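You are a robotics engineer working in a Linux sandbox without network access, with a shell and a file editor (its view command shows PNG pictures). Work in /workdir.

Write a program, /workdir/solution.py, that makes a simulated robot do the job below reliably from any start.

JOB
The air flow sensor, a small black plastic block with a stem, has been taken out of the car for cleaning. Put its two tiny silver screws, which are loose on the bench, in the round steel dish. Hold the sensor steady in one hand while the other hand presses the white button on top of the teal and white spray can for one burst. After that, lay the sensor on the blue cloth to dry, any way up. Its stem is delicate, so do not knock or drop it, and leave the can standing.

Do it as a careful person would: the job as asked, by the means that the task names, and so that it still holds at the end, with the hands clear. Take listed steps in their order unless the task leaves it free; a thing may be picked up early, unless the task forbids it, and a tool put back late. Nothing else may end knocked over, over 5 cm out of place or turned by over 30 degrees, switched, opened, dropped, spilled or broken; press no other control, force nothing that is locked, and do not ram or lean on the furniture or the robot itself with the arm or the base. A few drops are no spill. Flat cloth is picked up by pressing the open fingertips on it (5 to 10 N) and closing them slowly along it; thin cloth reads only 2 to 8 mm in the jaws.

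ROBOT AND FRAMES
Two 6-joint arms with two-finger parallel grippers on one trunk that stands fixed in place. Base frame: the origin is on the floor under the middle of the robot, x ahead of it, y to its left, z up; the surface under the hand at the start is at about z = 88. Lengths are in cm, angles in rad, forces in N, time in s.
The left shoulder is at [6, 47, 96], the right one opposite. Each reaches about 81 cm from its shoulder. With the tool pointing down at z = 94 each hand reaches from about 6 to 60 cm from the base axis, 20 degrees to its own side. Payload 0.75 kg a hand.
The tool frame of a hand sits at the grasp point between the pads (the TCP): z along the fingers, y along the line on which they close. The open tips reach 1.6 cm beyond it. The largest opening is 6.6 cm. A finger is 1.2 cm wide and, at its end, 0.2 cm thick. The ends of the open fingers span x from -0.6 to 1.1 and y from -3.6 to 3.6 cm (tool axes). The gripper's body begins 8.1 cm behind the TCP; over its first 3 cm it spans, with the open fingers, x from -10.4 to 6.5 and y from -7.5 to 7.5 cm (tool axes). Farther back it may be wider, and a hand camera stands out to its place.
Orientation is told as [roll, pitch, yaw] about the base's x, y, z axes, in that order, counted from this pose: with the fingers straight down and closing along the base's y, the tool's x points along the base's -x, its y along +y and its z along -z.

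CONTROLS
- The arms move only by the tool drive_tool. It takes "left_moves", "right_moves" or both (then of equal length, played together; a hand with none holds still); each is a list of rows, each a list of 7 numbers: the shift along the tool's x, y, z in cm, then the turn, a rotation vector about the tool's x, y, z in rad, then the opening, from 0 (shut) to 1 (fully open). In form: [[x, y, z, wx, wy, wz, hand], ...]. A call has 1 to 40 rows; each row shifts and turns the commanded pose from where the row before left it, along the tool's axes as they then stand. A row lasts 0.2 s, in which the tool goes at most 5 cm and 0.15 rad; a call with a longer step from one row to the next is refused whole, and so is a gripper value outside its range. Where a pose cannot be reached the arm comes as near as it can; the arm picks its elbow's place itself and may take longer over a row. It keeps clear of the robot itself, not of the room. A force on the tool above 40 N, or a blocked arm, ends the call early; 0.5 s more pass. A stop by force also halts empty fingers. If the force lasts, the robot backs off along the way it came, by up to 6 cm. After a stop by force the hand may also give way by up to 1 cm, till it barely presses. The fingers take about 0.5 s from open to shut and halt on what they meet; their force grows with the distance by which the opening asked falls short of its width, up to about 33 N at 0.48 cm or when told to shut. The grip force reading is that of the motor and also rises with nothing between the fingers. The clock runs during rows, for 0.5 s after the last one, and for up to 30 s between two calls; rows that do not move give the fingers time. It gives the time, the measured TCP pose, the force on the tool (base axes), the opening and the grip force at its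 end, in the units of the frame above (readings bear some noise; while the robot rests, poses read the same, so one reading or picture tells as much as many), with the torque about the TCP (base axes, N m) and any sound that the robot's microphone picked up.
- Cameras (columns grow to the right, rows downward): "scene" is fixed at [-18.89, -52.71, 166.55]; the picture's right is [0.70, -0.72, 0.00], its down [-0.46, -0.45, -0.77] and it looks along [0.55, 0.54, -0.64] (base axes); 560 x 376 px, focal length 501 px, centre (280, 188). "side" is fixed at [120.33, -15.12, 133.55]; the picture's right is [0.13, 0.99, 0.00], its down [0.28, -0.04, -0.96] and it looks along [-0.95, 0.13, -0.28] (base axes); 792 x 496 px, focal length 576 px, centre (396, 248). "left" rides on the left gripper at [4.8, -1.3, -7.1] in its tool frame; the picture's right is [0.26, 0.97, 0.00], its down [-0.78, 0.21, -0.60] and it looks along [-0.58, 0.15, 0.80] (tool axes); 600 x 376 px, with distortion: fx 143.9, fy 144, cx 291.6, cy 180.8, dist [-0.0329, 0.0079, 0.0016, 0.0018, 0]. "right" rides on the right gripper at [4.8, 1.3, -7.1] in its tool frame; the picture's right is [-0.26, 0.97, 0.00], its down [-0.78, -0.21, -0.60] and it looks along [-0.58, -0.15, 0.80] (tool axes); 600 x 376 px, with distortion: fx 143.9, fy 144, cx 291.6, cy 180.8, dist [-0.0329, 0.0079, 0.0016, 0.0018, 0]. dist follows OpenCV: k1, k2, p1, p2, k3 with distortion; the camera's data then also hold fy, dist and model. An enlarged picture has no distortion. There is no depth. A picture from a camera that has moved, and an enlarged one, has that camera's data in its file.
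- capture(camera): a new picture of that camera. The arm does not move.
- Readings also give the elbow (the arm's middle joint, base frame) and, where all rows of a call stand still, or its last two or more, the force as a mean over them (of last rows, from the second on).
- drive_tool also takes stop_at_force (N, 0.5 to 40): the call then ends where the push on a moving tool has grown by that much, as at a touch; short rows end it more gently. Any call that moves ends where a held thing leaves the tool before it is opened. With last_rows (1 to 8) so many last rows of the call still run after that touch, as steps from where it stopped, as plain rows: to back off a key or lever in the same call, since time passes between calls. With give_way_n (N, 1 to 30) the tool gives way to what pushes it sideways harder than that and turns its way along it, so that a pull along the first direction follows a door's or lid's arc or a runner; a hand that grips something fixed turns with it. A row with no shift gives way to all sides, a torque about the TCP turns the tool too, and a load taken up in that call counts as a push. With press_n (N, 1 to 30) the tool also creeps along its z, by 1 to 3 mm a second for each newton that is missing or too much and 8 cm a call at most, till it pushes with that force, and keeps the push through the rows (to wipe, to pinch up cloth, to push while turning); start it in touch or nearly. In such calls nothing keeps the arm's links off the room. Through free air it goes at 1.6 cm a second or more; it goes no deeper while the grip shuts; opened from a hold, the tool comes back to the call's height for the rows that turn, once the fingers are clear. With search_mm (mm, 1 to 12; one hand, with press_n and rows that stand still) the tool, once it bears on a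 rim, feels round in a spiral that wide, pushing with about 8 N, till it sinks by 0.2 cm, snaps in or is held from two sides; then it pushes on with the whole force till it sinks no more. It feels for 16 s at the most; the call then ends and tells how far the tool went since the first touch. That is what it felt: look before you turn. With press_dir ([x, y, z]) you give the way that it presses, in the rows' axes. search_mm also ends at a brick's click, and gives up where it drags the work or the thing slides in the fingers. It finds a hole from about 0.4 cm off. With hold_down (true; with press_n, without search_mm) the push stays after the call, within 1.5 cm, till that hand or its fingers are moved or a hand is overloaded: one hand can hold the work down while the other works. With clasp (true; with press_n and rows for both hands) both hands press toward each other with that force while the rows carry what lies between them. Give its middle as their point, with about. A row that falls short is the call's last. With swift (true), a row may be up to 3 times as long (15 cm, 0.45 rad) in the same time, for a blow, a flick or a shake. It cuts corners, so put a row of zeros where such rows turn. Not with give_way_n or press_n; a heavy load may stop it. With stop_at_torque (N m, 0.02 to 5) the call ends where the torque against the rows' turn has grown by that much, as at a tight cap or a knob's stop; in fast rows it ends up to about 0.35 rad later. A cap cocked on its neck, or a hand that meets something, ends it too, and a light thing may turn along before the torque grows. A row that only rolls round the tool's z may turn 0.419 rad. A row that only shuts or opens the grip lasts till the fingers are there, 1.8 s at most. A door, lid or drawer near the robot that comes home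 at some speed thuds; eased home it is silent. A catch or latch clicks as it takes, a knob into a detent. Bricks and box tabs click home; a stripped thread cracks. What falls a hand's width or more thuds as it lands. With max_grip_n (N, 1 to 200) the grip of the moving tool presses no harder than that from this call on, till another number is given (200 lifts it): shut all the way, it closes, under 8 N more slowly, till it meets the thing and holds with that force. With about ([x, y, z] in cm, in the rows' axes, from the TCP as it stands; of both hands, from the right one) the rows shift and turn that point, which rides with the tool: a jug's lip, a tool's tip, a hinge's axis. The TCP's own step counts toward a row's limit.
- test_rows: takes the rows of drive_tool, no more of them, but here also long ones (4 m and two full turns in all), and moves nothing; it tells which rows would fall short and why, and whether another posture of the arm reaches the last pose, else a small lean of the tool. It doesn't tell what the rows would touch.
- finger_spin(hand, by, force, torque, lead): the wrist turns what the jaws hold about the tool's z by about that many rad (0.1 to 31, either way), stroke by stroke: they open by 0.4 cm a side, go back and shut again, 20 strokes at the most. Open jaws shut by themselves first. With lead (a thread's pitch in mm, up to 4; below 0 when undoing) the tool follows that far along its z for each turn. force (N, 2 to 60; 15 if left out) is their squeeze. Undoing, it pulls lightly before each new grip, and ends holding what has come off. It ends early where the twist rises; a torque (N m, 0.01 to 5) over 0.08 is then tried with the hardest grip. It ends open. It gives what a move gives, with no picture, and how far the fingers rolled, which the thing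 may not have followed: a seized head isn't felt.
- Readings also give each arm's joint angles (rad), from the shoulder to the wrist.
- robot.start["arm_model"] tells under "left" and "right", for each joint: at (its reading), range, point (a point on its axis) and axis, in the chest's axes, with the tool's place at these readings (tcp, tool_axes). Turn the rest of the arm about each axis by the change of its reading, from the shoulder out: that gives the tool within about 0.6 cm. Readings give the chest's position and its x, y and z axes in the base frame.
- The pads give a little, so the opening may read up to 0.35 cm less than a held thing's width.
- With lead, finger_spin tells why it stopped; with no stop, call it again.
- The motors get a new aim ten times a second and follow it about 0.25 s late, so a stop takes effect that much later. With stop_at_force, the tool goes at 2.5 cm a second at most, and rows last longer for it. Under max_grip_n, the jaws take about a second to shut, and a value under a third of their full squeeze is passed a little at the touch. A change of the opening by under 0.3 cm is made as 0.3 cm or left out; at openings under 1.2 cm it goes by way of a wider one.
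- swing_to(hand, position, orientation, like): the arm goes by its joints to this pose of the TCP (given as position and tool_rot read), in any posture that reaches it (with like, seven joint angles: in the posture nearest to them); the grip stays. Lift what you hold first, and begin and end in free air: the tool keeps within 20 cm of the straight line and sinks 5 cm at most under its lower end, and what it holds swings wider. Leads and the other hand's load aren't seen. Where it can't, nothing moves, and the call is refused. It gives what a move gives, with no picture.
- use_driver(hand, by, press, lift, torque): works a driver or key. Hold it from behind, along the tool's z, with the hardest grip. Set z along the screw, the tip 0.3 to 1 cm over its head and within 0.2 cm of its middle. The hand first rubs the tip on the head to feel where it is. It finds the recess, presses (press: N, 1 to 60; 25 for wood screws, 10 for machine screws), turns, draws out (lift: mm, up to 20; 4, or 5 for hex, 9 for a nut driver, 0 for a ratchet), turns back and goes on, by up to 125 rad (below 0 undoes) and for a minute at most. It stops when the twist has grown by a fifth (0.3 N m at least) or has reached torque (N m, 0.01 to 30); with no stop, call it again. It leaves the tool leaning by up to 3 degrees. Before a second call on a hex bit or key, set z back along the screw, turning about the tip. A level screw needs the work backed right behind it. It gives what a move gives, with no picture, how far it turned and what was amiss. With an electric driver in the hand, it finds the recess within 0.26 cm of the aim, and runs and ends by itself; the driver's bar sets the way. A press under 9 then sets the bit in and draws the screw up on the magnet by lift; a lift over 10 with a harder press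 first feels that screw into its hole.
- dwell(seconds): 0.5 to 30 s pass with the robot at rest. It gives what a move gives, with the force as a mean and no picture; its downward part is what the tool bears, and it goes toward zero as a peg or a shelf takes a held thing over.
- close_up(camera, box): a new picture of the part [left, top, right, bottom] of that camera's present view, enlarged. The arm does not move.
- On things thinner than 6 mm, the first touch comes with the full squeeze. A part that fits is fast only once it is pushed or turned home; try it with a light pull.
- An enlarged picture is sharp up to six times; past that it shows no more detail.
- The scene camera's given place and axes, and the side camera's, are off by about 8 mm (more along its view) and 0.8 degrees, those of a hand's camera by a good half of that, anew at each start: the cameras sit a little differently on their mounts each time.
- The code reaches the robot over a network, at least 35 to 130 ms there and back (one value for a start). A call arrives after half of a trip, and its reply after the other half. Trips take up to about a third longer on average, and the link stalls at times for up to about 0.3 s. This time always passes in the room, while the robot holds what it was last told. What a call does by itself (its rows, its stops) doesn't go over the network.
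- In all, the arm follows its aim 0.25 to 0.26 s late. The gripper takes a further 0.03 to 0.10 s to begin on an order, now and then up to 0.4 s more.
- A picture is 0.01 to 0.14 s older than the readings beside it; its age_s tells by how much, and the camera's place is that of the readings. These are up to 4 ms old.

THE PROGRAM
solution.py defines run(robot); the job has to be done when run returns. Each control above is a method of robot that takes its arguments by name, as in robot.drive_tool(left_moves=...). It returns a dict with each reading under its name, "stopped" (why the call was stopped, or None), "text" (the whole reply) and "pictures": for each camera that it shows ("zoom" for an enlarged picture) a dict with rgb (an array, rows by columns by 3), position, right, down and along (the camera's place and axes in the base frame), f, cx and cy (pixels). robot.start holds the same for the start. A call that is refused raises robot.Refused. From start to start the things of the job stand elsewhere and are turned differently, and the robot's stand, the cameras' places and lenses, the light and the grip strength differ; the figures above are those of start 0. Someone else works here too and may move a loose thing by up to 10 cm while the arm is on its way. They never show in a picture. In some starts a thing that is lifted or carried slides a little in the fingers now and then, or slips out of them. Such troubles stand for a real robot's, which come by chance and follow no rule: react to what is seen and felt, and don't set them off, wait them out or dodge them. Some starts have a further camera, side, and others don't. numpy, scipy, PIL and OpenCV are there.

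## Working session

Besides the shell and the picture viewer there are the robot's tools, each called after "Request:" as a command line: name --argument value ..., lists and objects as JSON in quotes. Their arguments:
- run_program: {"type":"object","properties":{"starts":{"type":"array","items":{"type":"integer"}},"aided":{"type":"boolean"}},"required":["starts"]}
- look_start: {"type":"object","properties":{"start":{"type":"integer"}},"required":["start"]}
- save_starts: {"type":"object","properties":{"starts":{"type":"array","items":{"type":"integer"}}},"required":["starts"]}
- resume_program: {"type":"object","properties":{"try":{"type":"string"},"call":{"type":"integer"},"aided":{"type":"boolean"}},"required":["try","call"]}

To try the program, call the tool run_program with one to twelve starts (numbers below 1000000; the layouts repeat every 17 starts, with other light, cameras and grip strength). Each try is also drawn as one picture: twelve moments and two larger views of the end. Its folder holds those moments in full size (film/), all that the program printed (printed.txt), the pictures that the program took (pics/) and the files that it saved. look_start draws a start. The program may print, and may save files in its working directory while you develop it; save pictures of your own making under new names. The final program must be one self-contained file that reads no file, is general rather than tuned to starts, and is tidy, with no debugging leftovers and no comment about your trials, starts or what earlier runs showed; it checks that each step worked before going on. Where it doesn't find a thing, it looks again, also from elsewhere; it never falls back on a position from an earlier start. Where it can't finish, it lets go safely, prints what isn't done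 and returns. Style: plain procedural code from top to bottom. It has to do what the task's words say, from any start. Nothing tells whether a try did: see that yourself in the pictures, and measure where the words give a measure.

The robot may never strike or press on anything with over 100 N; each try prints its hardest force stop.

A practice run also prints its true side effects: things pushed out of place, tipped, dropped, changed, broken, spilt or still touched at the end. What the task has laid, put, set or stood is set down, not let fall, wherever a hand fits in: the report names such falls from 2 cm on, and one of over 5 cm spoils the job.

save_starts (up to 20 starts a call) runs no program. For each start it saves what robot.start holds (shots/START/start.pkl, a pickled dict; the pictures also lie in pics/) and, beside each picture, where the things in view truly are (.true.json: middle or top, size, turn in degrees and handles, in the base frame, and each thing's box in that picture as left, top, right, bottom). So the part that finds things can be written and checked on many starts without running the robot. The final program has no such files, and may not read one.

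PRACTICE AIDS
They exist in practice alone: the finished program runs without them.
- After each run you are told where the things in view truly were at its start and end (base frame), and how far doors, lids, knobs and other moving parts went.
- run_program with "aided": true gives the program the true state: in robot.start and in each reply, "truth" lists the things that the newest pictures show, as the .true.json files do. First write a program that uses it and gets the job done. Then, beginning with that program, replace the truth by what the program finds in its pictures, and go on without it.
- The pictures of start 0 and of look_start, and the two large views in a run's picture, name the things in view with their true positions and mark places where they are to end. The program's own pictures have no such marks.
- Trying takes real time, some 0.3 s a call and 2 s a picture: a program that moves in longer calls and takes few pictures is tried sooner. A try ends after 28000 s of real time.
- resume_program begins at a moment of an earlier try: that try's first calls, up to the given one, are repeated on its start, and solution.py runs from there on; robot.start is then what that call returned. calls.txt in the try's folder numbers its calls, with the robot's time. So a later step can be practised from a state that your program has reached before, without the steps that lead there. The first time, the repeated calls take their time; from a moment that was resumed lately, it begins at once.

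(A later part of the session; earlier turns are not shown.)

```bash
cd /workdir; python3 -c "
import pickle,json,glob
for i in range(17):
    s=pickle.load(open(f'shots/{i}/start.pkl','rb'))
    print('==',i,list(s['pictures']), s['left_position'], s['right_position'], s['pictures']['scene']['position'], s['pictures']['scene']['f'], s['pictures']['scene']['rgb'].shape)
    seen={}
    for f in glob.glob(f'shots/{i}/pics/*.true.json'):
        d=json.load(open(f))
        L=d if isinstance(d,list) else d.get('things',d)
        for t in L:
            seen[(t['name'],str(t.get('middle',t.get('top'))))]=t
    for k,t in sorted(seen.items()):
        if any(w in k[0] for w in ['screw','sensor','dish','cloth','spray']) and 'driver' not in k[0]: print('   ',{a:b for a,b in t.items() if a!='box'})
"
```

```text
== 0 ['scene', 'right', 'left', 'side'] [30.07, 47.05, 115.83] [30.05, -47.05, 115.81] [-18.89 -52.71 166.55] 501.4 (376, 560, 3)
    {'name': 'air flow sensor', 'centre': [31.7, -29.6, 91.0], 'size': [5.0, 4.8, 6.1], 'yaw': -43.0, 'tilt': 0, 'foot_top_z': [88.0, 94.1]}
    {'name': 'cross-head screw', 'centre': [37.7, 1.0, 88.9], 'size': [0.7, 0.6, 1.7], 'yaw': -1.0, 'tilt': 0, 'foot_top_z': [88.0, 89.7]}
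    {'name': 'sensor cleaner can', 'centre': [37.0, -13.0, 97.1], 'size': [6.7, 6.7, 18.3], 'yaw': -90.0, 'tilt': 0, 'foot_top_z': [88.0, 106.3]}
    {'name': 'shop cloth', 'centre': [53.0, -16.0, 88.1], 'corners': [[64.0, -24.9, 88.3], [61.9, -5.0, 88.1], [42.1, -7.2, 88.1], [44.3, -26.9, 88.1]], 'top_z': 88.3, 'own_corners': [[42.1, -7.2, 88.1], [44.3, -26.9, 88.1], [64.0, -24.9, 88.3], [61.9, -5.0, 88.1]], 'lies_open': 1.0}
    {'name': 'spray button', 'centre': [37.0, -13.0, 107.3], 'handles': [[37.0, -13.0, 108.0]], 'moves': 'slides', 'axis': [0.0, 0.0, -1.0], 'now': -0.0, 'shut_open': [0.0, 0.3]}
    {'name': 'steel parts dish', 'centre': [52.2, 12.6, 90.1], 'size': [15.0, 14.6, 4.2], 'yaw': 128.0, 'tilt': 0, 'foot_top_z': [88.0, 92.2]}
== 1 ['scene', 'right', 'left', 'side'] [30.04, 47.04, 115.78] [30.05, -47.0, 115.84] [ -0.69  82.37 133.93] 502.4 (376, 560, 3)
    {'name': 'air flow sensor', 'centre': [29.4, -32.3, 91.0], 'size': [5.0, 4.8, 6.1], 'yaw': -57.0, 'tilt': 0, 'foot_top_z': [88.0, 94.1]}
    {'name': 'cross-head screw', 'centre': [33.0, 2.2, 88.9], 'size': [0.7, 0.6, 1.7], 'yaw': -34.0, 'tilt': 0, 'foot_top_z': [88.0, 89.7]}
    {'name': 'sensor cleaner can', 'centre': [37.0, -13.0, 97.1], 'size': [6.7, 6.7, 18.3], 'yaw': -90.0, 'tilt': 0, 'foot_top_z': [88.0, 106.3]}
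    {'name': 'shop cloth', 'centre': [53.0, -16.0, 88.1], 'corners': [[64.0, -24.9, 88.3], [61.9, -5.0, 88.1], [42.1, -7.2, 88.1], [44.3, -26.9, 88.1]], 'top_z': 88.3, 'own_corners': [[42.1, -7.2, 88.1], [44.3, -26.9, 88.1], [64.0, -24.9, 88.3], [61.9, -5.0, 88.1]], 'lies_open': 1.0}
    {'name': 'spray button', 'centre': [37.0, -13.0, 107.3], 'handles': [[37.0, -13.0, 108.0]], 'moves': 'slides', 'axis': [0.0, 0.0, -1.0], 'now': -0.0, 'shut_open': [0.0, 0.3]}
    {'name': 'steel parts dish', 'centre': [51.8, 10.6, 90.1], 'size': [15.0, 14.6, 4.2], 'yaw': -162.0, 'tilt': 0, 'foot_top_z': [88.0, 92.2]}
== 2 ['scene', 'right', 'left', 'side'] [30.04, 46.98, 115.81] [30.01, -46.99, 115.84] [ 60.26   1.69 203.12] 392.2 (376, 560, 3)
    {'name': 'air flow sensor', 'centre': [51.9, -33.0, 91.0], 'size': [5.0, 4.8, 6.1], 'yaw': 59.0, 'tilt': 0, 'foot_top_z': [88.0, 94.1]}
    {'name': 'cross-head screw', 'centre': [38.4, 8.7, 88.9], 'size': [0.7, 0.6, 1.7], 'yaw': -12.0, 'tilt': 0, 'foot_top_z': [88.0, 89.7]}
    {'name': 'sensor cleaner can', 'centre': [37.0, -13.0, 97.1], 'size': [6.7, 6.7, 18.3], 'yaw': -90.0, 'tilt': 0, 'foot_top_z': [88.0, 106.3]}
    {'name': 'shop cloth', 'centre': [53.0, -16.0, 88.1], 'corners': [[64.0, -24.9, 88.3], [61.9, -5.0, 88.1], [42.1, -7.2, 88.1], [44.3, -26.9, 88.1]], 'top_z': 88.3, 'own_corners': [[42.1, -7.2, 88.1], [44.3, -26.9, 88.1], [64.0, -24.9, 88.3], [61.9, -5.0, 88.1]], 'lies_open': 1.0}
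    {'name': 'spray button', 'centre': [37.0, -13.0, 107.3], 'handles': [[37.0, -13.0, 108.0]], 'moves': 'slides', 'axis': [0.0, 0.0, -1.0], 'now': -0.0, 'shut_open': [0.0, 0.3]}
    {'name': 'steel parts dish', 'centre': [64.6, 10.9, 90.1], 'size': [15.0, 14.6, 4.2], 'yaw': -95.0, 'tilt': 0, 'foot_top_z': [88.0, 92.2]}
== 3 ['scene', 'right', 'left', 'side'] [30.03, 47.0, 115.82] [30.06, -46.97, 115.81] [-18.23 -44.47 172.66] 516.5 (376, 560, 3)
    {'name': 'air flow sensor', 'centre': [38.1, -25.6, 91.0], 'size': [5.0, 4.8, 6.1], 'yaw': -86.0, 'tilt': 0, 'foot_top_z': [88.0, 94.1]}
    {'name': 'cross-head screw', 'centre': [30.7, 9.1, 88.9], 'size': [0.7, 0.6, 1.7], 'yaw': -122.0, 'tilt': 0, 'foot_top_z': [88.0, 89.7]}
    {'name': 'sensor cleaner can', 'centre': [37.0, -8.0, 97.1], 'size': [6.7, 6.7, 18.3], 'yaw': -90.0, 'tilt': 0, 'foot_top_z': [88.0, 106.3]}
    {'name': 'shop cloth', 'centre': [53.0, -11.0, 88.1], 'corners': [[64.0, -19.9, 88.3], [61.9, 0.0, 88.1], [42.1, -2.2, 88.1], [44.3, -21.9, 88.1]], 'top_z': 88.3, 'own_corners': [[42.1, -2.2, 88.1], [44.3, -21.9, 88.1], [64.0, -19.9, 88.3], [61.9, 0.0, 88.1]], 'lies_open': 1.0}
    {'name': 'spray button', 'centre': [37.0, -8.0, 107.3], 'handles': [[37.0, -8.0, 108.0]], 'moves': 'slides', 'axis': [0.0, 0.0, -1.0], 'now': -0.0, 'shut_open': [0.0, 0.3]}
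    {'name': 'steel parts dish', 'centre': [53.1, 15.9, 90.1], 'size': [15.0, 14.6, 4.2], 'yaw': 108.0, 'tilt': 0, 'foot_top_z': [88.0, 92.2]}
== 4 ['scene', 'right', 'left', 'side'] [30.0, 47.05, 115.81] [30.04, -46.99, 115.87] [ 67.72  15.49 196.85] 390.7 (376, 560, 3)
    {'name': 'air flow sensor', 'centre': [31.5, -27.5, 91.0], 'size': [5.0, 4.8, 6.1], 'yaw': 21.0, 'tilt': 0, 'foot_top_z': [88.0, 94.1]}
    {'name': 'cross-head screw', 'centre': [35.9, 16.5, 88.9], 'size': [0.7, 0.6, 1.7], 'yaw': -22.0, 'tilt': 0, 'foot_top_z': [88.0, 89.7]}
    {'name': 'sensor cleaner can', 'centre': [37.0, -13.0, 97.1], 'size': [6.7, 6.7, 18.3], 'yaw': -90.0, 'tilt': 0, 'foot_top_z': [88.0, 106.3]}
    {'name': 'shop cloth', 'centre': [53.0, -16.0, 88.1], 'corners': [[64.0, -24.9, 88.3], [61.9, -5.0, 88.1], [42.1, -7.2, 88.1], [44.3, -26.9, 88.1]], 'top_z': 88.3, 'own_corners': [[42.1, -7.2, 88.1], [44.3, -26.9, 88.1], [64.0, -24.9, 88.3], [61.9, -5.0, 88.1]], 'lies_open': 1.0}
    {'name': 'spray button', 'centre': [37.0, -13.0, 107.3], 'handles': [[37.0, -13.0, 108.0]], 'moves': 'slides', 'axis': [0.0, 0.0, -1.0], 'now': -0.0, 'shut_open': [0.0, 0.3]}
    {'name': 'steel parts dish', 'centre': [61.3, 8.8, 90.1], 'size': [15.0, 14.6, 4.2], 'yaw': -174.0, 'tilt': 0, 'foot_top_z': [88.0, 92.2]}
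== 5 ['scene', 'right', 'left', 'side'] [30.05, 47.03, 115.82] [30.03, -47.02, 115.84] [ 35.98  12.4  204.18] 516.5 (376, 560, 3)
    {'name': 'air flow sensor', 'centre': [43.3, -35.3, 91.0], 'size': [5.0, 4.8, 6.1], 'yaw': 127.0, 'tilt': 0, 'foot_top_z': [88.0, 94.1]}
    {'name': 'cross-head screw', 'centre': [39.9, -11.4, 88.9], 'size': [0.7, 0.6, 1.7], 'yaw': 166.0, 'tilt': 0, 'foot_top_z': [88.0, 89.7]}
    {'name': 'sensor cleaner can', 'centre': [42.0, -18.0, 97.1], 'size': [6.7, 6.7, 18.3], 'yaw': -90.0, 'tilt': 0, 'foot_top_z': [88.0, 106.3]}
    {'name': 'shop cloth', 'centre': [58.0, -21.0, 88.1], 'corners': [[69.0, -29.9, 88.3], [66.9, -10.0, 88.1], [47.1, -12.2, 88.1], [49.3, -31.9, 88.1]], 'top_z': 88.3, 'own_corners': [[47.1, -12.2, 88.1], [49.3, -31.9, 88.1], [69.0, -29.9, 88.3], [66.9, -10.0, 88.1]], 'lies_open': 1.0}
    {'name': 'spray button', 'centre': [42.0, -18.0, 107.3], 'handles': [[42.0, -18.0, 108.0]], 'moves': 'slides', 'axis': [0.0, 0.0, -1.0], 'now': -0.0, 'shut_open': [0.0, 0.3]}
    {'name': 'steel parts dish', 'centre': [61.3, -0.6, 90.1], 'size': [15.0, 14.6, 4.2], 'yaw': 19.0, 'tilt': 0, 'foot_top_z': [88.0, 92.2]}
== 6 ['scene', 'right', 'left', 'side'] [30.05, 46.99, 115.74] [30.05, -46.99, 115.86] [ 67.92   5.91 199.78] 443.8 (376, 560, 3)
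    {'name': 'air flow sensor', 'centre': [46.9, -37.8, 91.0], 'size': [5.0, 4.8, 6.1], 'yaw': -35.0, 'tilt': 0, 'foot_top_z': [88.0, 94.1]}
    {'name': 'cross-head screw', 'centre': [32.1, 0.7, 88.9], 'size': [0.7, 0.6, 1.7], 'yaw': -151.0, 'tilt': 0, 'foot_top_z': [88.0, 89.7]}
    {'name': 'sensor cleaner can', 'centre': [42.0, -13.0, 97.1], 'size': [6.7, 6.7, 18.3], 'yaw': -90.0, 'tilt': 0, 'foot_top_z': [88.0, 106.3]}
    {'name': 'shop cloth', 'centre': [58.0, -16.0, 88.1], 'corners': [[69.0, -24.9, 88.3], [66.9, -5.0, 88.1], [47.1, -7.2, 88.1], [49.3, -26.9, 88.1]], 'top_z': 88.3, 'own_corners': [[47.1, -7.2, 88.1], [49.3, -26.9, 88.1], [69.0, -24.9, 88.3], [66.9, -5.0, 88.1]], 'lies_open': 1.0}
    {'name': 'spray button', 'centre': [42.0, -13.0, 107.3], 'handles': [[42.0, -13.0, 108.0]], 'moves': 'slides', 'axis': [0.0, 0.0, -1.0], 'now': -0.0, 'shut_open': [0.0, 0.3]}
    {'name': 'steel parts dish', 'centre': [54.5, 8.7, 90.1], 'size': [15.0, 14.6, 4.2], 'yaw': 164.0, 'tilt': 0, 'foot_top_z': [88.0, 92.2]}
== 7 ['scene', 'right', 'left', 'side'] [30.04, 47.02, 115.77] [30.05, -47.0, 115.82] [ 79.36  75.83 137.33] 504.3 (376, 560, 3)
    {'name': 'air flow sensor', 'centre': [33.9, -37.9, 91.0], 'size': [5.0, 4.8, 6.1], 'yaw': 50.0, 'tilt': 0, 'foot_top_z': [88.0, 94.1]}
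    {'name': 'cross-head screw', 'centre': [29.7, 0.5, 88.9], 'size': [0.7, 0.6, 1.7], 'yaw': 131.0, 'tilt': 0, 'foot_top_z': [88.0, 89.7]}
    {'name': 'sensor cleaner can', 'centre': [37.0, -13.0, 97.1], 'size': [6.7, 6.7, 18.3], 'yaw': -90.0, 'tilt': 0, 'foot_top_z': [88.0, 106.3]}
    {'name': 'shop cloth', 'centre': [53.0, -16.0, 88.1], 'corners': [[64.0, -24.9, 88.3], [61.9, -5.0, 88.1], [42.1, -7.2, 88.1], [44.3, -26.9, 88.1]], 'top_z': 88.3, 'own_corners': [[42.1, -7.2, 88.1], [44.3, -26.9, 88.1], [64.0, -24.9, 88.3], [61.9, -5.0, 88.1]], 'lies_open': 1.0}
    {'name': 'spray button', 'centre': [37.0, -13.0, 107.3], 'handles': [[37.0, -13.0, 108.0]], 'moves': 'slides', 'axis': [0.0, 0.0, -1.0], 'now': -0.0, 'shut_open': [0.0, 0.3]}
    {'name': 'steel parts dish', 'centre': [51.7, 7.8, 90.1], 'size': [15.0, 14.6, 4.2], 'yaw': -120.0, 'tilt': 0, 'foot_top_z': [88.0, 92.2]}
== 8 ['scene', 'right', 'left', 'side'] [30.04, 47.04, 115.77] [30.08, -46.99, 115.84] [ 70.57   8.36 202.36] 371.9 (376, 560, 3)
    {'name': 'air flow sensor', 'centre': [54.7, -38.1, 91.0], 'size': [5.0, 4.8, 6.1], 'yaw': 18.0, 'tilt': 0, 'foot_top_z': [88.0, 94.1]}
    {'name': 'cross-head screw', 'centre': [37.2, 13.6, 88.9], 'size': [0.7, 0.6, 1.7], 'yaw': -173.0, 'tilt': 0, 'foot_top_z': [88.0, 89.7]}
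    {'name': 'sensor cleaner can', 'centre': [37.0, -13.0, 97.1], 'size': [6.7, 6.7, 18.3], 'yaw': -90.0, 'tilt': 0, 'foot_top_z': [88.0, 106.3]}
    {'name': 'shop cloth', 'centre': [53.0, -16.0, 88.1], 'corners': [[64.0, -24.9, 88.3], [61.9, -5.0, 88.1], [42.1, -7.2, 88.1], [44.3, -26.9, 88.1]], 'top_z': 88.3, 'own_corners': [[42.1, -7.2, 88.1], [44.3, -26.9, 88.1], [64.0, -24.9, 88.3], [61.9, -5.0, 88.1]], 'lies_open': 1.0}
    {'name': 'spray button', 'centre': [37.0, -13.0, 107.3], 'handles': [[37.0, -13.0, 108.0]], 'moves': 'slides', 'axis': [0.0, 0.0, -1.0], 'now': -0.0, 'shut_open': [0.0, 0.3]}
    {'name': 'steel parts dish', 'centre': [66.7, 12.9, 90.1], 'size': [15.0, 14.6, 4.2], 'yaw': -140.0, 'tilt': 0, 'foot_top_z': [88.0, 92.2]}
== 9 ['scene', 'right', 'left', 'side'] [30.01, 47.05, 115.8] [30.06, -46.97, 115.81] [ 67.11 -10.81 203.46] 456.2 (376, 560, 3)
    {'name': 'air flow sensor', 'centre': [39.9, -45.2, 91.0], 'size': [5.0, 4.8, 6.1], 'yaw': 134.0, 'tilt': 0, 'foot_top_z': [88.0, 94.1]}
    {'name': 'cross-head screw', 'centre': [37.4, -8.0, 88.9], 'size': [0.7, 0.6, 1.7], 'yaw': -96.0, 'tilt': 0, 'foot_top_z': [88.0, 89.7]}
    {'name': 'sensor cleaner can', 'centre': [37.0, -18.0, 97.1], 'size': [6.7, 6.7, 18.3], 'yaw': -90.0, 'tilt': 0, 'foot_top_z': [88.0, 106.3]}
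    {'name': 'shop cloth', 'centre': [53.0, -21.0, 88.1], 'corners': [[64.0, -29.9, 88.3], [61.9, -10.0, 88.1], [42.1, -12.2, 88.1], [44.3, -31.9, 88.1]], 'top_z': 88.3, 'own_corners': [[42.1, -12.2, 88.1], [44.3, -31.9, 88.1], [64.0, -29.9, 88.3], [61.9, -10.0, 88.1]], 'lies_open': 1.0}
    {'name': 'spray button', 'centre': [37.0, -18.0, 107.3], 'handles': [[37.0, -18.0, 108.0]], 'moves': 'slides', 'axis': [0.0, 0.0, -1.0], 'now': -0.0, 'shut_open': [0.0, 0.3]}
    {'name': 'steel parts dish', 'centre': [53.4, 4.7, 90.1], 'size': [15.0, 14.6, 4.2], 'yaw': 171.0, 'tilt': 0, 'foot_top_z': [88.0, 92.2]}
== 10 ['scene', 'right', 'left', 'side'] [28.66, 30.51, 123.67] [30.02, -47.0, 115.85] [ 51.92 -33.29 203.46] 516.5 (376, 560, 3)
    {'name': 'air flow sensor', 'centre': [28.9, -8.5, 91.0], 'size': [5.0, 4.8, 6.1], 'yaw': -42.0, 'tilt': 0, 'foot_top_z': [88.0, 94.1]}
    {'name': 'cross-head screw', 'centre': [43.3, 27.9, 88.9], 'size': [0.7, 0.6, 1.7], 'yaw': -44.0, 'tilt': 0, 'foot_top_z': [88.0, 89.7]}
    {'name': 'sensor cleaner can', 'centre': [37.0, 17.0, 97.1], 'size': [6.7, 6.7, 18.3], 'yaw': -90.0, 'tilt': 0, 'foot_top_z': [88.0, 106.3]}
    {'name': 'shop cloth', 'centre': [53.0, 14.0, 88.1], 'corners': [[64.0, 5.1, 88.3], [61.9, 25.0, 88.1], [42.1, 22.8, 88.1], [44.3, 3.1, 88.1]], 'top_z': 88.3, 'own_corners': [[42.1, 22.8, 88.1], [44.3, 3.1, 88.1], [64.0, 5.1, 88.3], [61.9, 25.0, 88.1]], 'lies_open': 1.0}
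    {'name': 'spray button', 'centre': [37.0, 17.0, 107.3], 'handles': [[37.0, 17.0, 108.0]], 'moves': 'slides', 'axis': [0.0, 0.0, -1.0], 'now': -0.0, 'shut_open': [0.0, 0.3]}
    {'name': 'steel parts dish', 'centre': [56.7, 41.3, 90.1], 'size': [15.0, 14.6, 4.2], 'yaw': -119.0, 'tilt': 0, 'foot_top_z': [88.0, 92.2]}
== 11 ['scene', 'right', 'left', 'side'] [30.05, 46.99, 115.79] [30.04, -46.96, 115.84] [ 60.13  -1.48 204.91] 430.1 (376, 560, 3)
    {'name': 'air flow sensor', 'centre': [58.6, -38.1, 91.0], 'size': [5.0, 4.8, 6.1], 'yaw': 115.0, 'tilt': 0, 'foot_top_z': [88.0, 94.1]}
    {'name': 'cross-head screw', 'centre': [43.3, -4.3, 88.9], 'size': [0.7, 0.6, 1.7], 'yaw': 36.0, 'tilt': 0, 'foot_top_z': [88.0, 89.7]}
    {'name': 'sensor cleaner can', 'centre': [37.0, -18.0, 97.1], 'size': [6.7, 6.7, 18.3], 'yaw': -90.0, 'tilt': 0, 'foot_top_z': [88.0, 106.3]}
    {'name': 'shop cloth', 'centre': [53.0, -21.0, 88.1], 'corners': [[64.0, -29.9, 88.3], [61.9, -10.0, 88.1], [42.1, -12.2, 88.1], [44.3, -31.9, 88.1]], 'top_z': 88.3, 'own_corners': [[42.1, -12.2, 88.1], [44.3, -31.9, 88.1], [64.0, -29.9, 88.3], [61.9, -10.0, 88.1]], 'lies_open': 1.0}
    {'name': 'spray button', 'centre': [37.0, -18.0, 107.3], 'handles': [[37.0, -18.0, 108.0]], 'moves': 'slides', 'axis': [0.0, 0.0, -1.0], 'now': -0.0, 'shut_open': [0.0, 0.3]}
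    {'name': 'steel parts dish', 'centre': [62.9, 10.3, 90.1], 'size': [15.0, 14.6, 4.2], 'yaw': 8.0, 'tilt': 0, 'foot_top_z': [88.0, 92.2]}
== 12 ['scene', 'right', 'left', 'side'] [30.04, 46.98, 115.77] [30.07, -47.03, 115.8] [ 89.47  69.33 132.27] 468.4 (376, 560, 3)
    {'name': 'air flow sensor', 'centre': [42.3, -30.9, 91.0], 'size': [5.0, 4.8, 6.1], 'yaw': 164.0, 'tilt': 0, 'foot_top_z': [88.0, 94.1]}
    {'name': 'cross-head screw', 'centre': [32.8, 19.8, 88.9], 'size': [0.7, 0.6, 1.7], 'yaw': -71.0, 'tilt': 0, 'foot_top_z': [88.0, 89.7]}
    {'name': 'sensor cleaner can', 'centre': [37.0, -13.0, 97.1], 'size': [6.7, 6.7, 18.3], 'yaw': -90.0, 'tilt': 0, 'foot_top_z': [88.0, 106.3]}
    {'name': 'shop cloth', 'centre': [53.0, -16.0, 88.1], 'corners': [[64.0, -24.9, 88.3], [61.9, -5.0, 88.1], [42.1, -7.2, 88.1], [44.3, -26.9, 88.1]], 'top_z': 88.3, 'own_corners': [[42.1, -7.2, 88.1], [44.3, -26.9, 88.1], [64.0, -24.9, 88.3], [61.9, -5.0, 88.1]], 'lies_open': 1.0}
    {'name': 'spray button', 'centre': [37.0, -13.0, 107.3], 'handles': [[37.0, -13.0, 108.0]], 'moves': 'slides', 'axis': [0.0, 0.0, -1.0], 'now': -0.0, 'shut_open': [0.0, 0.3]}
    {'name': 'steel parts dish', 'centre': [52.6, 14.6, 90.1], 'size': [15.0, 14.6, 4.2], 'yaw': -17.0, 'tilt': 0, 'foot_top_z': [88.0, 92.2]}
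== 13 ['scene', 'right', 'left', 'side'] [30.01, 47.0, 115.81] [30.0, -47.03, 115.8] [ 71.66  84.06 144.  ] 505.0 (376, 560, 3)
    {'name': 'air flow sensor', 'centre': [48.1, -40.6, 91.0], 'size': [5.0, 4.8, 6.1], 'yaw': 108.0, 'tilt': 0, 'foot_top_z': [88.0, 94.1]}
    {'name': 'cross-head screw', 'centre': [49.7, 13.2, 88.9], 'size': [0.7, 0.6, 1.7], 'yaw': 76.0, 'tilt': 0, 'foot_top_z': [88.0, 89.7]}
    {'name': 'sensor cleaner can', 'centre': [42.0, -18.0, 97.1], 'size': [6.7, 6.7, 18.3], 'yaw': -90.0, 'tilt': 0, 'foot_top_z': [88.0, 106.3]}
    {'name': 'shop cloth', 'centre': [58.0, -21.0, 88.1], 'corners': [[69.0, -29.9, 88.3], [66.9, -10.0, 88.1], [47.1, -12.2, 88.1], [49.3, -31.9, 88.1]], 'top_z': 88.3, 'own_corners': [[47.1, -12.2, 88.1], [49.3, -31.9, 88.1], [69.0, -29.9, 88.3], [66.9, -10.0, 88.1]], 'lies_open': 1.0}
    {'name': 'spray button', 'centre': [42.0, -18.0, 107.3], 'handles': [[42.0, -18.0, 108.0]], 'moves': 'slides', 'axis': [0.0, 0.0, -1.0], 'now': -0.0, 'shut_open': [0.0, 0.3]}
    {'name': 'steel parts dish', 'centre': [62.0, 5.4, 90.1], 'size': [15.0, 14.6, 4.2], 'yaw': 57.0, 'tilt': 0, 'foot_top_z': [88.0, 92.2]}
== 14 ['scene', 'right', 'left', 'side'] [30.02, 47.06, 115.85] [30.02, -46.96, 115.81] [ 68.52 -10.73 199.94] 417.9 (376, 560, 3)
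    {'name': 'air flow sensor', 'centre': [34.3, -36.5, 91.0], 'size': [5.0, 4.8, 6.1], 'yaw': 4.0, 'tilt': 0, 'foot_top_z': [88.0, 94.1]}
    {'name': 'cross-head screw', 'centre': [46.8, -2.1, 88.9], 'size': [0.7, 0.6, 1.7], 'yaw': 172.0, 'tilt': 0, 'foot_top_z': [88.0, 89.7]}
    {'name': 'sensor cleaner can', 'centre': [37.0, -13.0, 97.1], 'size': [6.7, 6.7, 18.3], 'yaw': -90.0, 'tilt': 0, 'foot_top_z': [88.0, 106.3]}
    {'name': 'shop cloth', 'centre': [53.0, -16.0, 88.1], 'corners': [[64.0, -24.9, 88.3], [61.9, -5.0, 88.1], [42.1, -7.2, 88.1], [44.3, -26.9, 88.1]], 'top_z': 88.3, 'own_corners': [[42.1, -7.2, 88.1], [44.3, -26.9, 88.1], [64.0, -24.9, 88.3], [61.9, -5.0, 88.1]], 'lies_open': 1.0}
    {'name': 'spray button', 'centre': [37.0, -13.0, 107.3], 'handles': [[37.0, -13.0, 108.0]], 'moves': 'slides', 'axis': [0.0, 0.0, -1.0], 'now': -0.0, 'shut_open': [0.0, 0.3]}
    {'name': 'steel parts dish', 'centre': [60.3, 6.5, 90.1], 'size': [15.0, 14.6, 4.2], 'yaw': -142.0, 'tilt': 0, 'foot_top_z': [88.0, 92.2]}
== 15 ['scene', 'right', 'left', 'side'] [30.06, 47.07, 115.82] [30.06, -47.01, 115.85] [ 41.74 -11.1  208.71] 388.8 (376, 560, 3)
    {'name': 'air flow sensor', 'centre': [49.2, -43.2, 91.0], 'size': [5.0, 4.8, 6.1], 'yaw': -44.0, 'tilt': 0, 'foot_top_z': [88.0, 94.1]}
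    {'name': 'cross-head screw', 'centre': [40.4, 3.6, 88.9], 'size': [0.7, 0.6, 1.7], 'yaw': -55.0, 'tilt': 0, 'foot_top_z': [88.0, 89.7]}
    {'name': 'sensor cleaner can', 'centre': [37.0, -8.0, 97.1], 'size': [6.7, 6.7, 18.3], 'yaw': -90.0, 'tilt': 0, 'foot_top_z': [88.0, 106.3]}
    {'name': 'shop cloth', 'centre': [53.0, -11.0, 88.1], 'corners': [[64.0, -19.9, 88.3], [61.9, 0.0, 88.1], [42.1, -2.2, 88.1], [44.3, -21.9, 88.1]], 'top_z': 88.3, 'own_corners': [[42.1, -2.2, 88.1], [44.3, -21.9, 88.1], [64.0, -19.9, 88.3], [61.9, 0.0, 88.1]], 'lies_open': 1.0}
    {'name': 'spray button', 'centre': [37.0, -8.0, 107.3], 'handles': [[37.0, -8.0, 108.0]], 'moves': 'slides', 'axis': [0.0, 0.0, -1.0], 'now': -0.0, 'shut_open': [0.0, 0.3]}
    {'name': 'steel parts dish', 'centre': [54.8, 19.3, 90.1], 'size': [15.0, 14.6, 4.2], 'yaw': -167.0, 'tilt': 0, 'foot_top_z': [88.0, 92.2]}
== 16 ['scene', 'right', 'left', 'side'] [30.05, 46.99, 115.84] [30.08, -47.06, 115.8] [ 58.27 -20.67 197.43] 438.2 (376, 560, 3)
    {'name': 'air flow sensor', 'centre': [36.5, -27.7, 91.0], 'size': [5.0, 4.8, 6.1], 'yaw': -176.0, 'tilt': 0, 'foot_top_z': [88.0, 94.1]}
    {'name': 'cross-head screw', 'centre': [40.0, 1.5, 88.9], 'size': [0.7, 0.6, 1.7], 'yaw': -58.0, 'tilt': 0, 'foot_top_z': [88.0, 89.7]}
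    {'name': 'sensor cleaner can', 'centre': [37.0, -8.0, 97.1], 'size': [6.7, 6.7, 18.3], 'yaw': -90.0, 'tilt': 0, 'foot_top_z': [88.0, 106.3]}
    {'name': 'shop cloth', 'centre': [53.0, -11.0, 88.1], 'corners': [[64.0, -19.9, 88.3], [61.9, 0.0, 88.1], [42.1, -2.2, 88.1], [44.3, -21.9, 88.1]], 'top_z': 88.3, 'own_corners': [[42.1, -2.2, 88.1], [44.3, -21.9, 88.1], [64.0, -19.9, 88.3], [61.9, 0.0, 88.1]], 'lies_open': 1.0}
    {'name': 'spray button', 'centre': [37.0, -8.0, 107.3], 'handles': [[37.0, -8.0, 108.0]], 'moves': 'slides', 'axis': [0.0, 0.0, -1.0], 'now': -0.0, 'shut_open': [0.0, 0.3]}
    {'name': 'steel parts dish', 'centre': [53.0, 16.8, 90.1], 'size': [15.0, 14.6, 4.2], 'yaw': -158.0, 'tilt': 0, 'foot_top_z': [88.0, 92.2]}
```

```bash
cd /workdir; mkdir -p dev; cat > dev/common.py <<'E'
import pickle,json,glob,numpy as np,cv2
def load(i):
    s=pickle.load(open(f'/workdir/shots/{i}/start.pkl','rb'))
    seen={}
    for f in sorted(glob.glob(f'/workdir/shots/{i}/pics/*.true.json')):
        for t in json.load(open(f))['things']:
            seen[(t['name'],tuple(t['centre']))]=t
    return s,list(seen.values())
E
cd dev; python3 -c "
from common import *
ims=[]
for i in range(17):
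    s,T=load(i)
    print(i,'; '.join(f\"{t['name']} {t['centre'][:2]}\" for t in T if 'key' not in t['name'] and 'button' not in t['name']), s['pictures']['side']['position'])
    im=s['pictures']['scene']['rgb'][:,:,::-1].copy(); cv2.putText(im,str(i),(5,20),0,0.7,(0,255,255),2); ims.append(im)
ims.append(ims[0]*0)
for k in range(3):
    cv2.imwrite(f'm{k}.png',np.vstack([np.hstack(ims[k*6+r*3:k*6+r*3+3]) for r in range(2)]))
"
```

```text
0 cross-head screw [26.1, -5.8]; steel parts dish [52.2, 12.6]; cross-head screw [37.7, 1.0]; air flow sensor [31.7, -29.6]; shop cloth [53.0, -16.0]; cross-head screwdriver [42.9, -56.8]; torch [50.7, -58.0]; sensor cleaner can [37.0, -13.0]; pliers [62.5, -50.0]; fault code reader [62.3, 30.0] [120.33 -15.12 133.55]
1 cross-head screw [23.5, 11.7]; steel parts dish [51.8, 10.6]; cross-head screw [33.0, 2.2]; air flow sensor [29.4, -32.3]; shop cloth [53.0, -16.0]; cross-head screwdriver [45.9, -56.8]; torch [53.7, -58.0]; sensor cleaner can [37.0, -13.0]; fault code reader [62.3, 30.0] [ 95.32  61.13 133.92]
2 cross-head screw [32.5, -3.7]; steel parts dish [64.6, 10.9]; cross-head screw [38.4, 8.7]; air flow sensor [51.9, -33.0]; shop cloth [53.0, -16.0]; sensor cleaner can [37.0, -13.0]; cross-head screwdriver [58.7, -56.8]; fault code reader [62.3, 30.0] [110.    50.25 146.56]
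3 cross-head screw [31.4, -8.8]; steel parts dish [53.1, 15.9]; cross-head screw [30.7, 9.1]; air flow sensor [38.1, -25.6]; shop cloth [53.0, -11.0]; cross-head screwdriver [44.8, -51.8]; torch [52.6, -53.0]; fault code reader [62.3, 35.0]; sensor cleaner can [37.0, -8.0]; pliers [64.4, -45.0] [ 96.82  98.93 162.24]
4 steel parts dish [61.3, 8.8]; cross-head screw [35.9, 16.5]; air flow sensor [31.5, -27.5]; shop cloth [53.0, -16.0]; sensor cleaner can [37.0, -13.0]; cross-head screwdriver [54.2, -59.8]; torch [62.0, -61.0]; fault code reader [62.3, 30.0] [122.1   13.35 136.54]
5 cross-head screw [31.1, -3.5]; steel parts dish [61.3, -0.6]; cross-head screw [39.9, -11.4]; air flow sensor [43.3, -35.3]; shop cloth [58.0, -21.0]; sensor cleaner can [42.0, -18.0] [119.82 -41.35 128.72]
6 cross-head screw [35.5, -8.3]; steel parts dish [54.5, 8.7]; cross-head screw [32.1, 0.7]; air flow sensor [46.9, -37.8]; shop cloth [58.0, -16.0]; cross-head screwdriver [53.1, -56.8]; sensor cleaner can [42.0, -13.0]; torch [60.9, -58.0] [122.26  31.79 132.26]
7 cross-head screw [34.8, -3.0]; steel parts dish [51.7, 7.8]; cross-head screw [29.7, 0.5]; air flow sensor [33.9, -37.9]; shop cloth [53.0, -16.0]; cross-head screwdriver [43.3, -56.8]; torch [51.1, -58.0]; sensor cleaner can [37.0, -13.0]; pliers [62.9, -50.0]; fault code reader [62.3, 30.0] [119.61  22.04 138.08]
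8 cross-head screw [50.0, -4.0]; steel parts dish [66.7, 12.9]; cross-head screw [37.2, 13.6]; air flow sensor [54.7, -38.1]; shop cloth [53.0, -16.0]; sensor cleaner can [37.0, -13.0]; cross-head screwdriver [60.8, -56.8]; fault code reader [62.3, 30.0] [ 50.6   86.56 147.38]
9 cross-head screw [33.1, -1.1]; steel parts dish [53.4, 4.7]; cross-head screw [37.4, -8.0]; air flow sensor [39.9, -45.2]; shop cloth [53.0, -21.0]; sensor cleaner can [37.0, -18.0]; cross-head screwdriver [50.5, -61.8]; torch [58.3, -63.0] [127.56   1.95 143.58]
10 cross-head screw [38.2, 38.4]; steel parts dish [56.7, 41.3]; cross-head screw [43.3, 27.9]; air flow sensor [28.9, -8.5]; shop cloth [53.0, 14.0]; sensor cleaner can [37.0, 17.0]; cross-head screwdriver [48.6, -26.8]; torch [56.4, -28.0] [ 98.47  79.53 128.46]
11 cross-head screw [41.3, -2.6]; steel parts dish [62.9, 10.3]; cross-head screw [43.3, -4.3]; air flow sensor [58.6, -38.1]; shop cloth [53.0, -21.0]; sensor cleaner can [37.0, -18.0]; cross-head screwdriver [57.6, -61.8] [ 87.1   75.81 144.56]
12 cross-head screw [27.7, 13.8]; steel parts dish [52.6, 14.6]; cross-head screw [32.8, 19.8]; air flow sensor [42.3, -30.9]; shop cloth [53.0, -16.0]; cross-head screwdriver [44.4, -56.8]; torch [52.2, -58.0]; sensor cleaner can [37.0, -13.0]; pliers [64.0, -50.0]; fault code reader [62.3, 30.0] [121.94   9.37 132.26]
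13 cross-head screw [46.1, 8.5]; steel parts dish [62.0, 5.4]; cross-head screw [49.7, 13.2]; air flow sensor [48.1, -40.6]; shop cloth [58.0, -21.0]; sensor cleaner can [42.0, -18.0] [115.11 -59.8  126.39]
14 cross-head screw [33.3, -6.5]; steel parts dish [60.3, 6.5]; cross-head screw [46.8, -2.1]; air flow sensor [34.3, -36.5]; shop cloth [53.0, -16.0]; sensor cleaner can [37.0, -13.0]; cross-head screwdriver [58.5, -56.8]; fault code reader [62.3, 30.0] [100.64  62.17 143.27]
15 cross-head screw [40.3, 19.5]; steel parts dish [54.8, 19.3]; cross-head screw [40.4, 3.6]; air flow sensor [49.2, -43.2]; shop cloth [53.0, -11.0]; cross-head screwdriver [59.5, -51.8]; fault code reader [62.3, 35.0]; sensor cleaner can [37.0, -8.0] [115.81  53.97 130.67]
16 steel parts dish [53.0, 16.8]; cross-head screw [40.0, 1.5]; air flow sensor [36.5, -27.7]; shop cloth [53.0, -11.0]; cross-head screwdriver [47.4, -51.8]; torch [55.2, -53.0]; fault code reader [62.3, 35.0]; sensor cleaner can [37.0, -8.0] [115.16  29.87 130.45]
```

View /workdir/dev/m0.png

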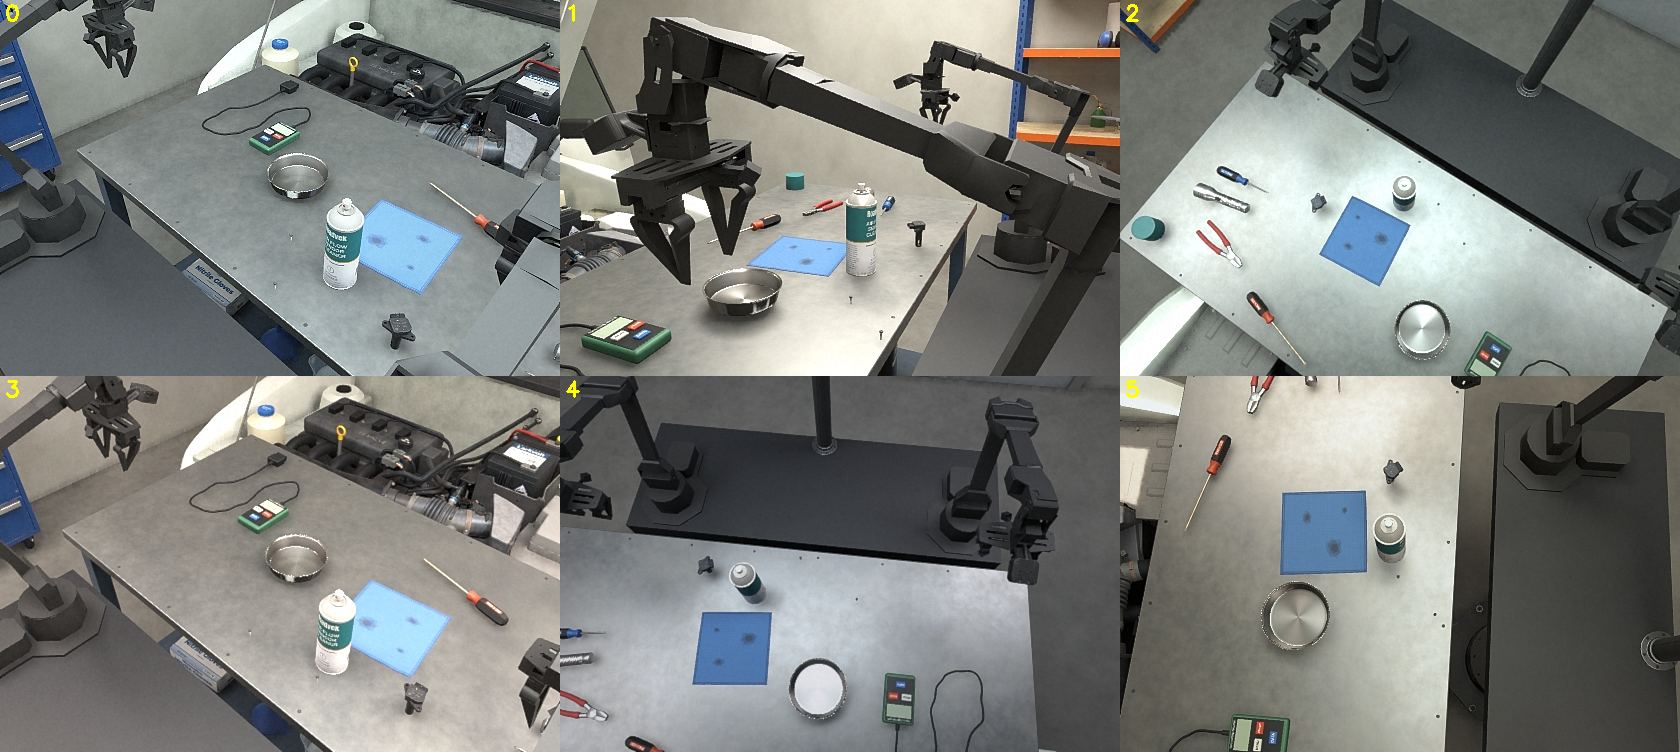

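View /workdir/dev/m1.png

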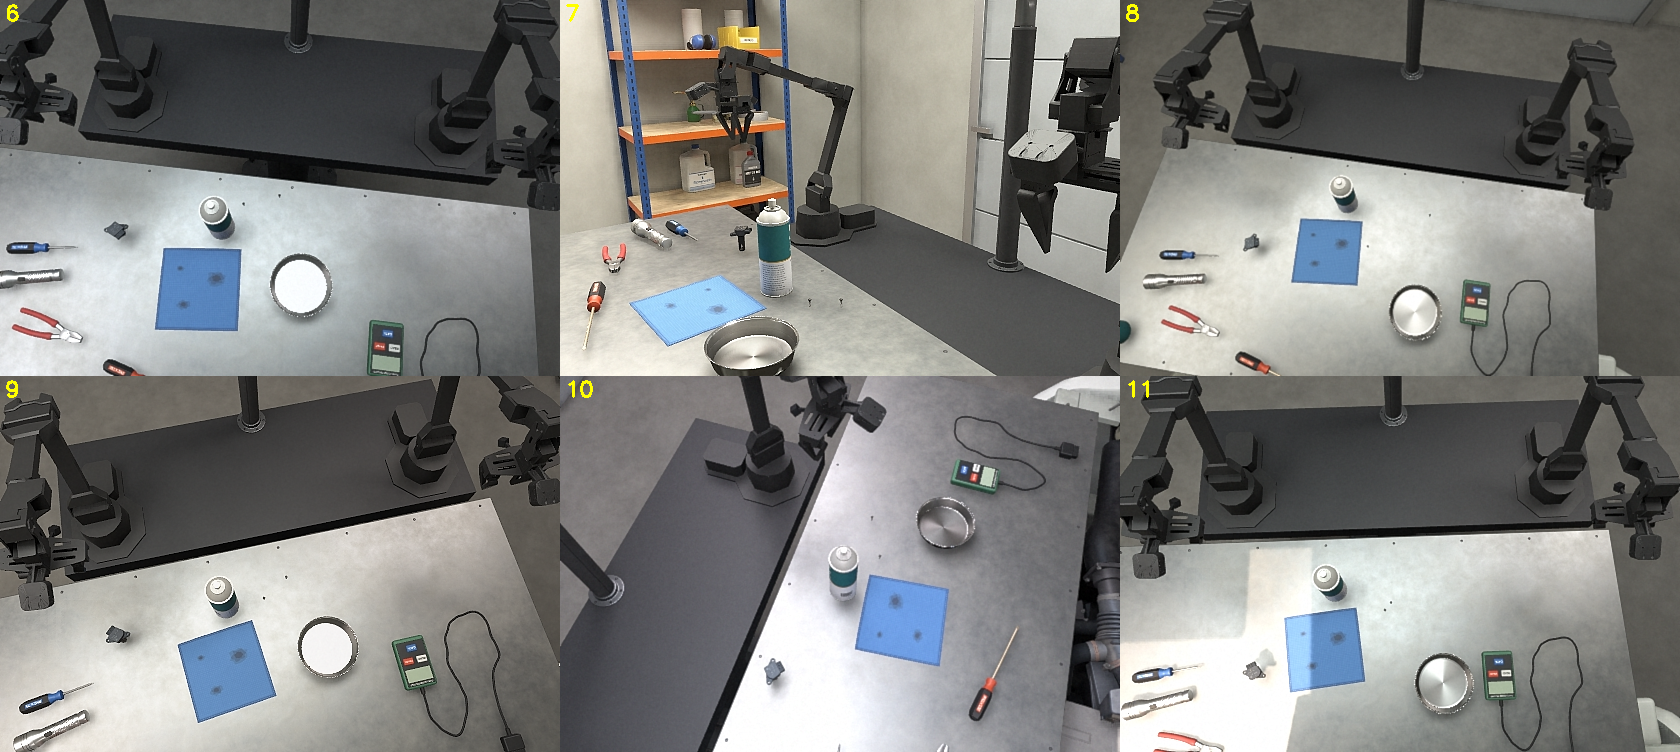

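View /workdir/dev/m2.png

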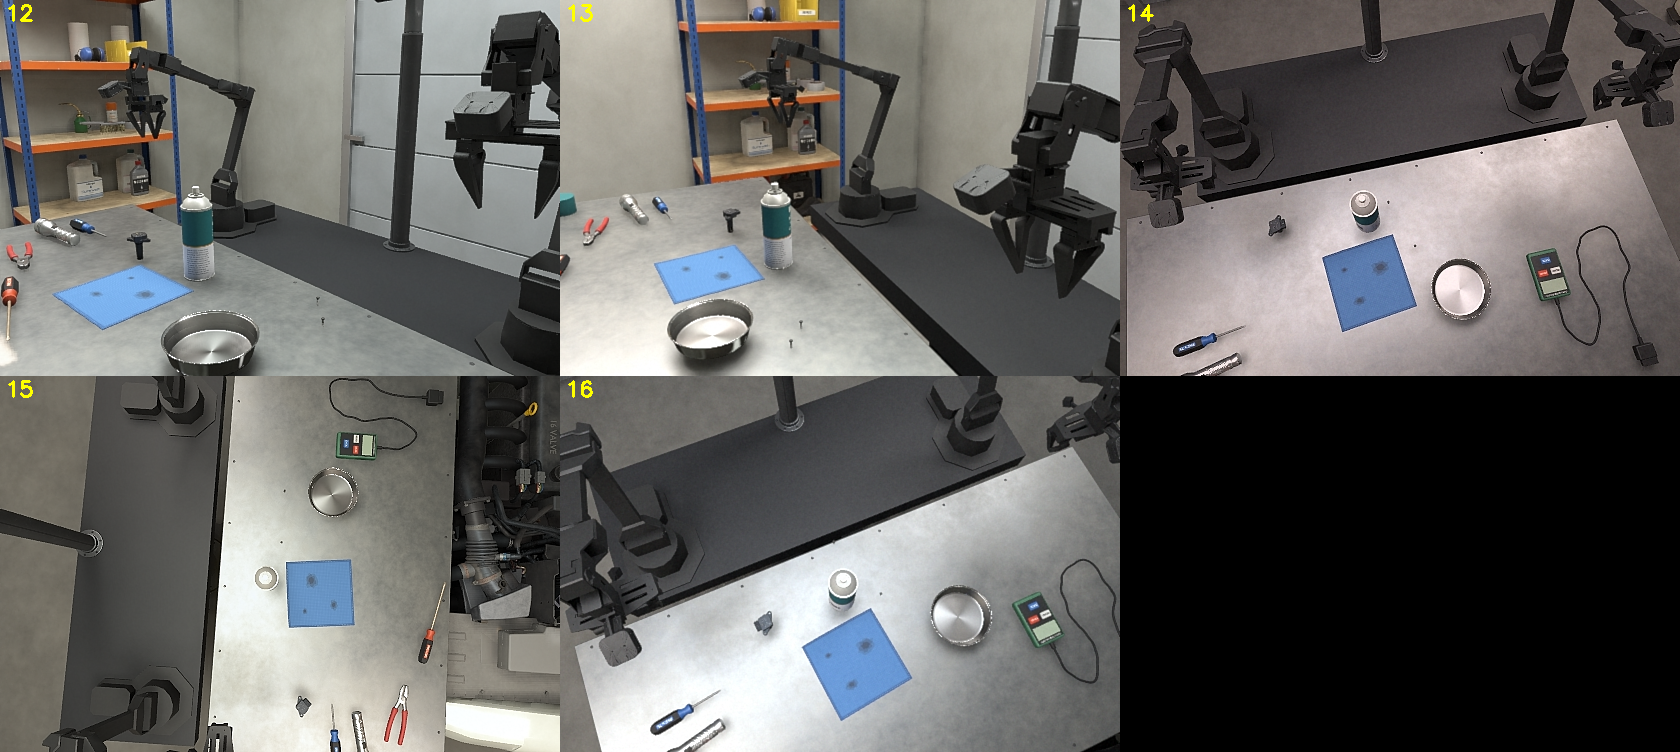

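```bash
cd /workdir; cat > solution.py <<'E'
import numpy as np, cv2, time
def proj(p,X):
    d=np.array(X)-p['position']; z=d@p['along']
    return p['cx']+p['f']*(d@p['right'])/z, p['cy']+p['f']*(d@p['down'])/z, z
def run(robot):
    s=robot.start
    print([k for k in s])
    T=s['truth']
    print(T)
    for cam in ['scene','side']:
        if cam not in s['pictures']: continue
        p=s['pictures'][cam]
        for t in T:
            if t['name'] in ('cross-head screw','air flow sensor','spray button','steel parts dish'):
                u,v,z=proj(p,t['centre'])
                h=32 if 'dish' not in t['name'] else 60
                try:
                    r=robot.close_up(camera=cam,box=[int(u-h*1.5),int(v-h),int(u+h*1.5),int(v+h)])
                    q=r['pictures']['zoom']
                    print(cam,t['name'],(u,v),{k:(v if k!='rgb' else v.shape) for k,v in q.items()}, r.get('time_s'), r['text'][:200])
                except robot.Refused as e: print('refused',e)
E
```

```text
(no output)
```

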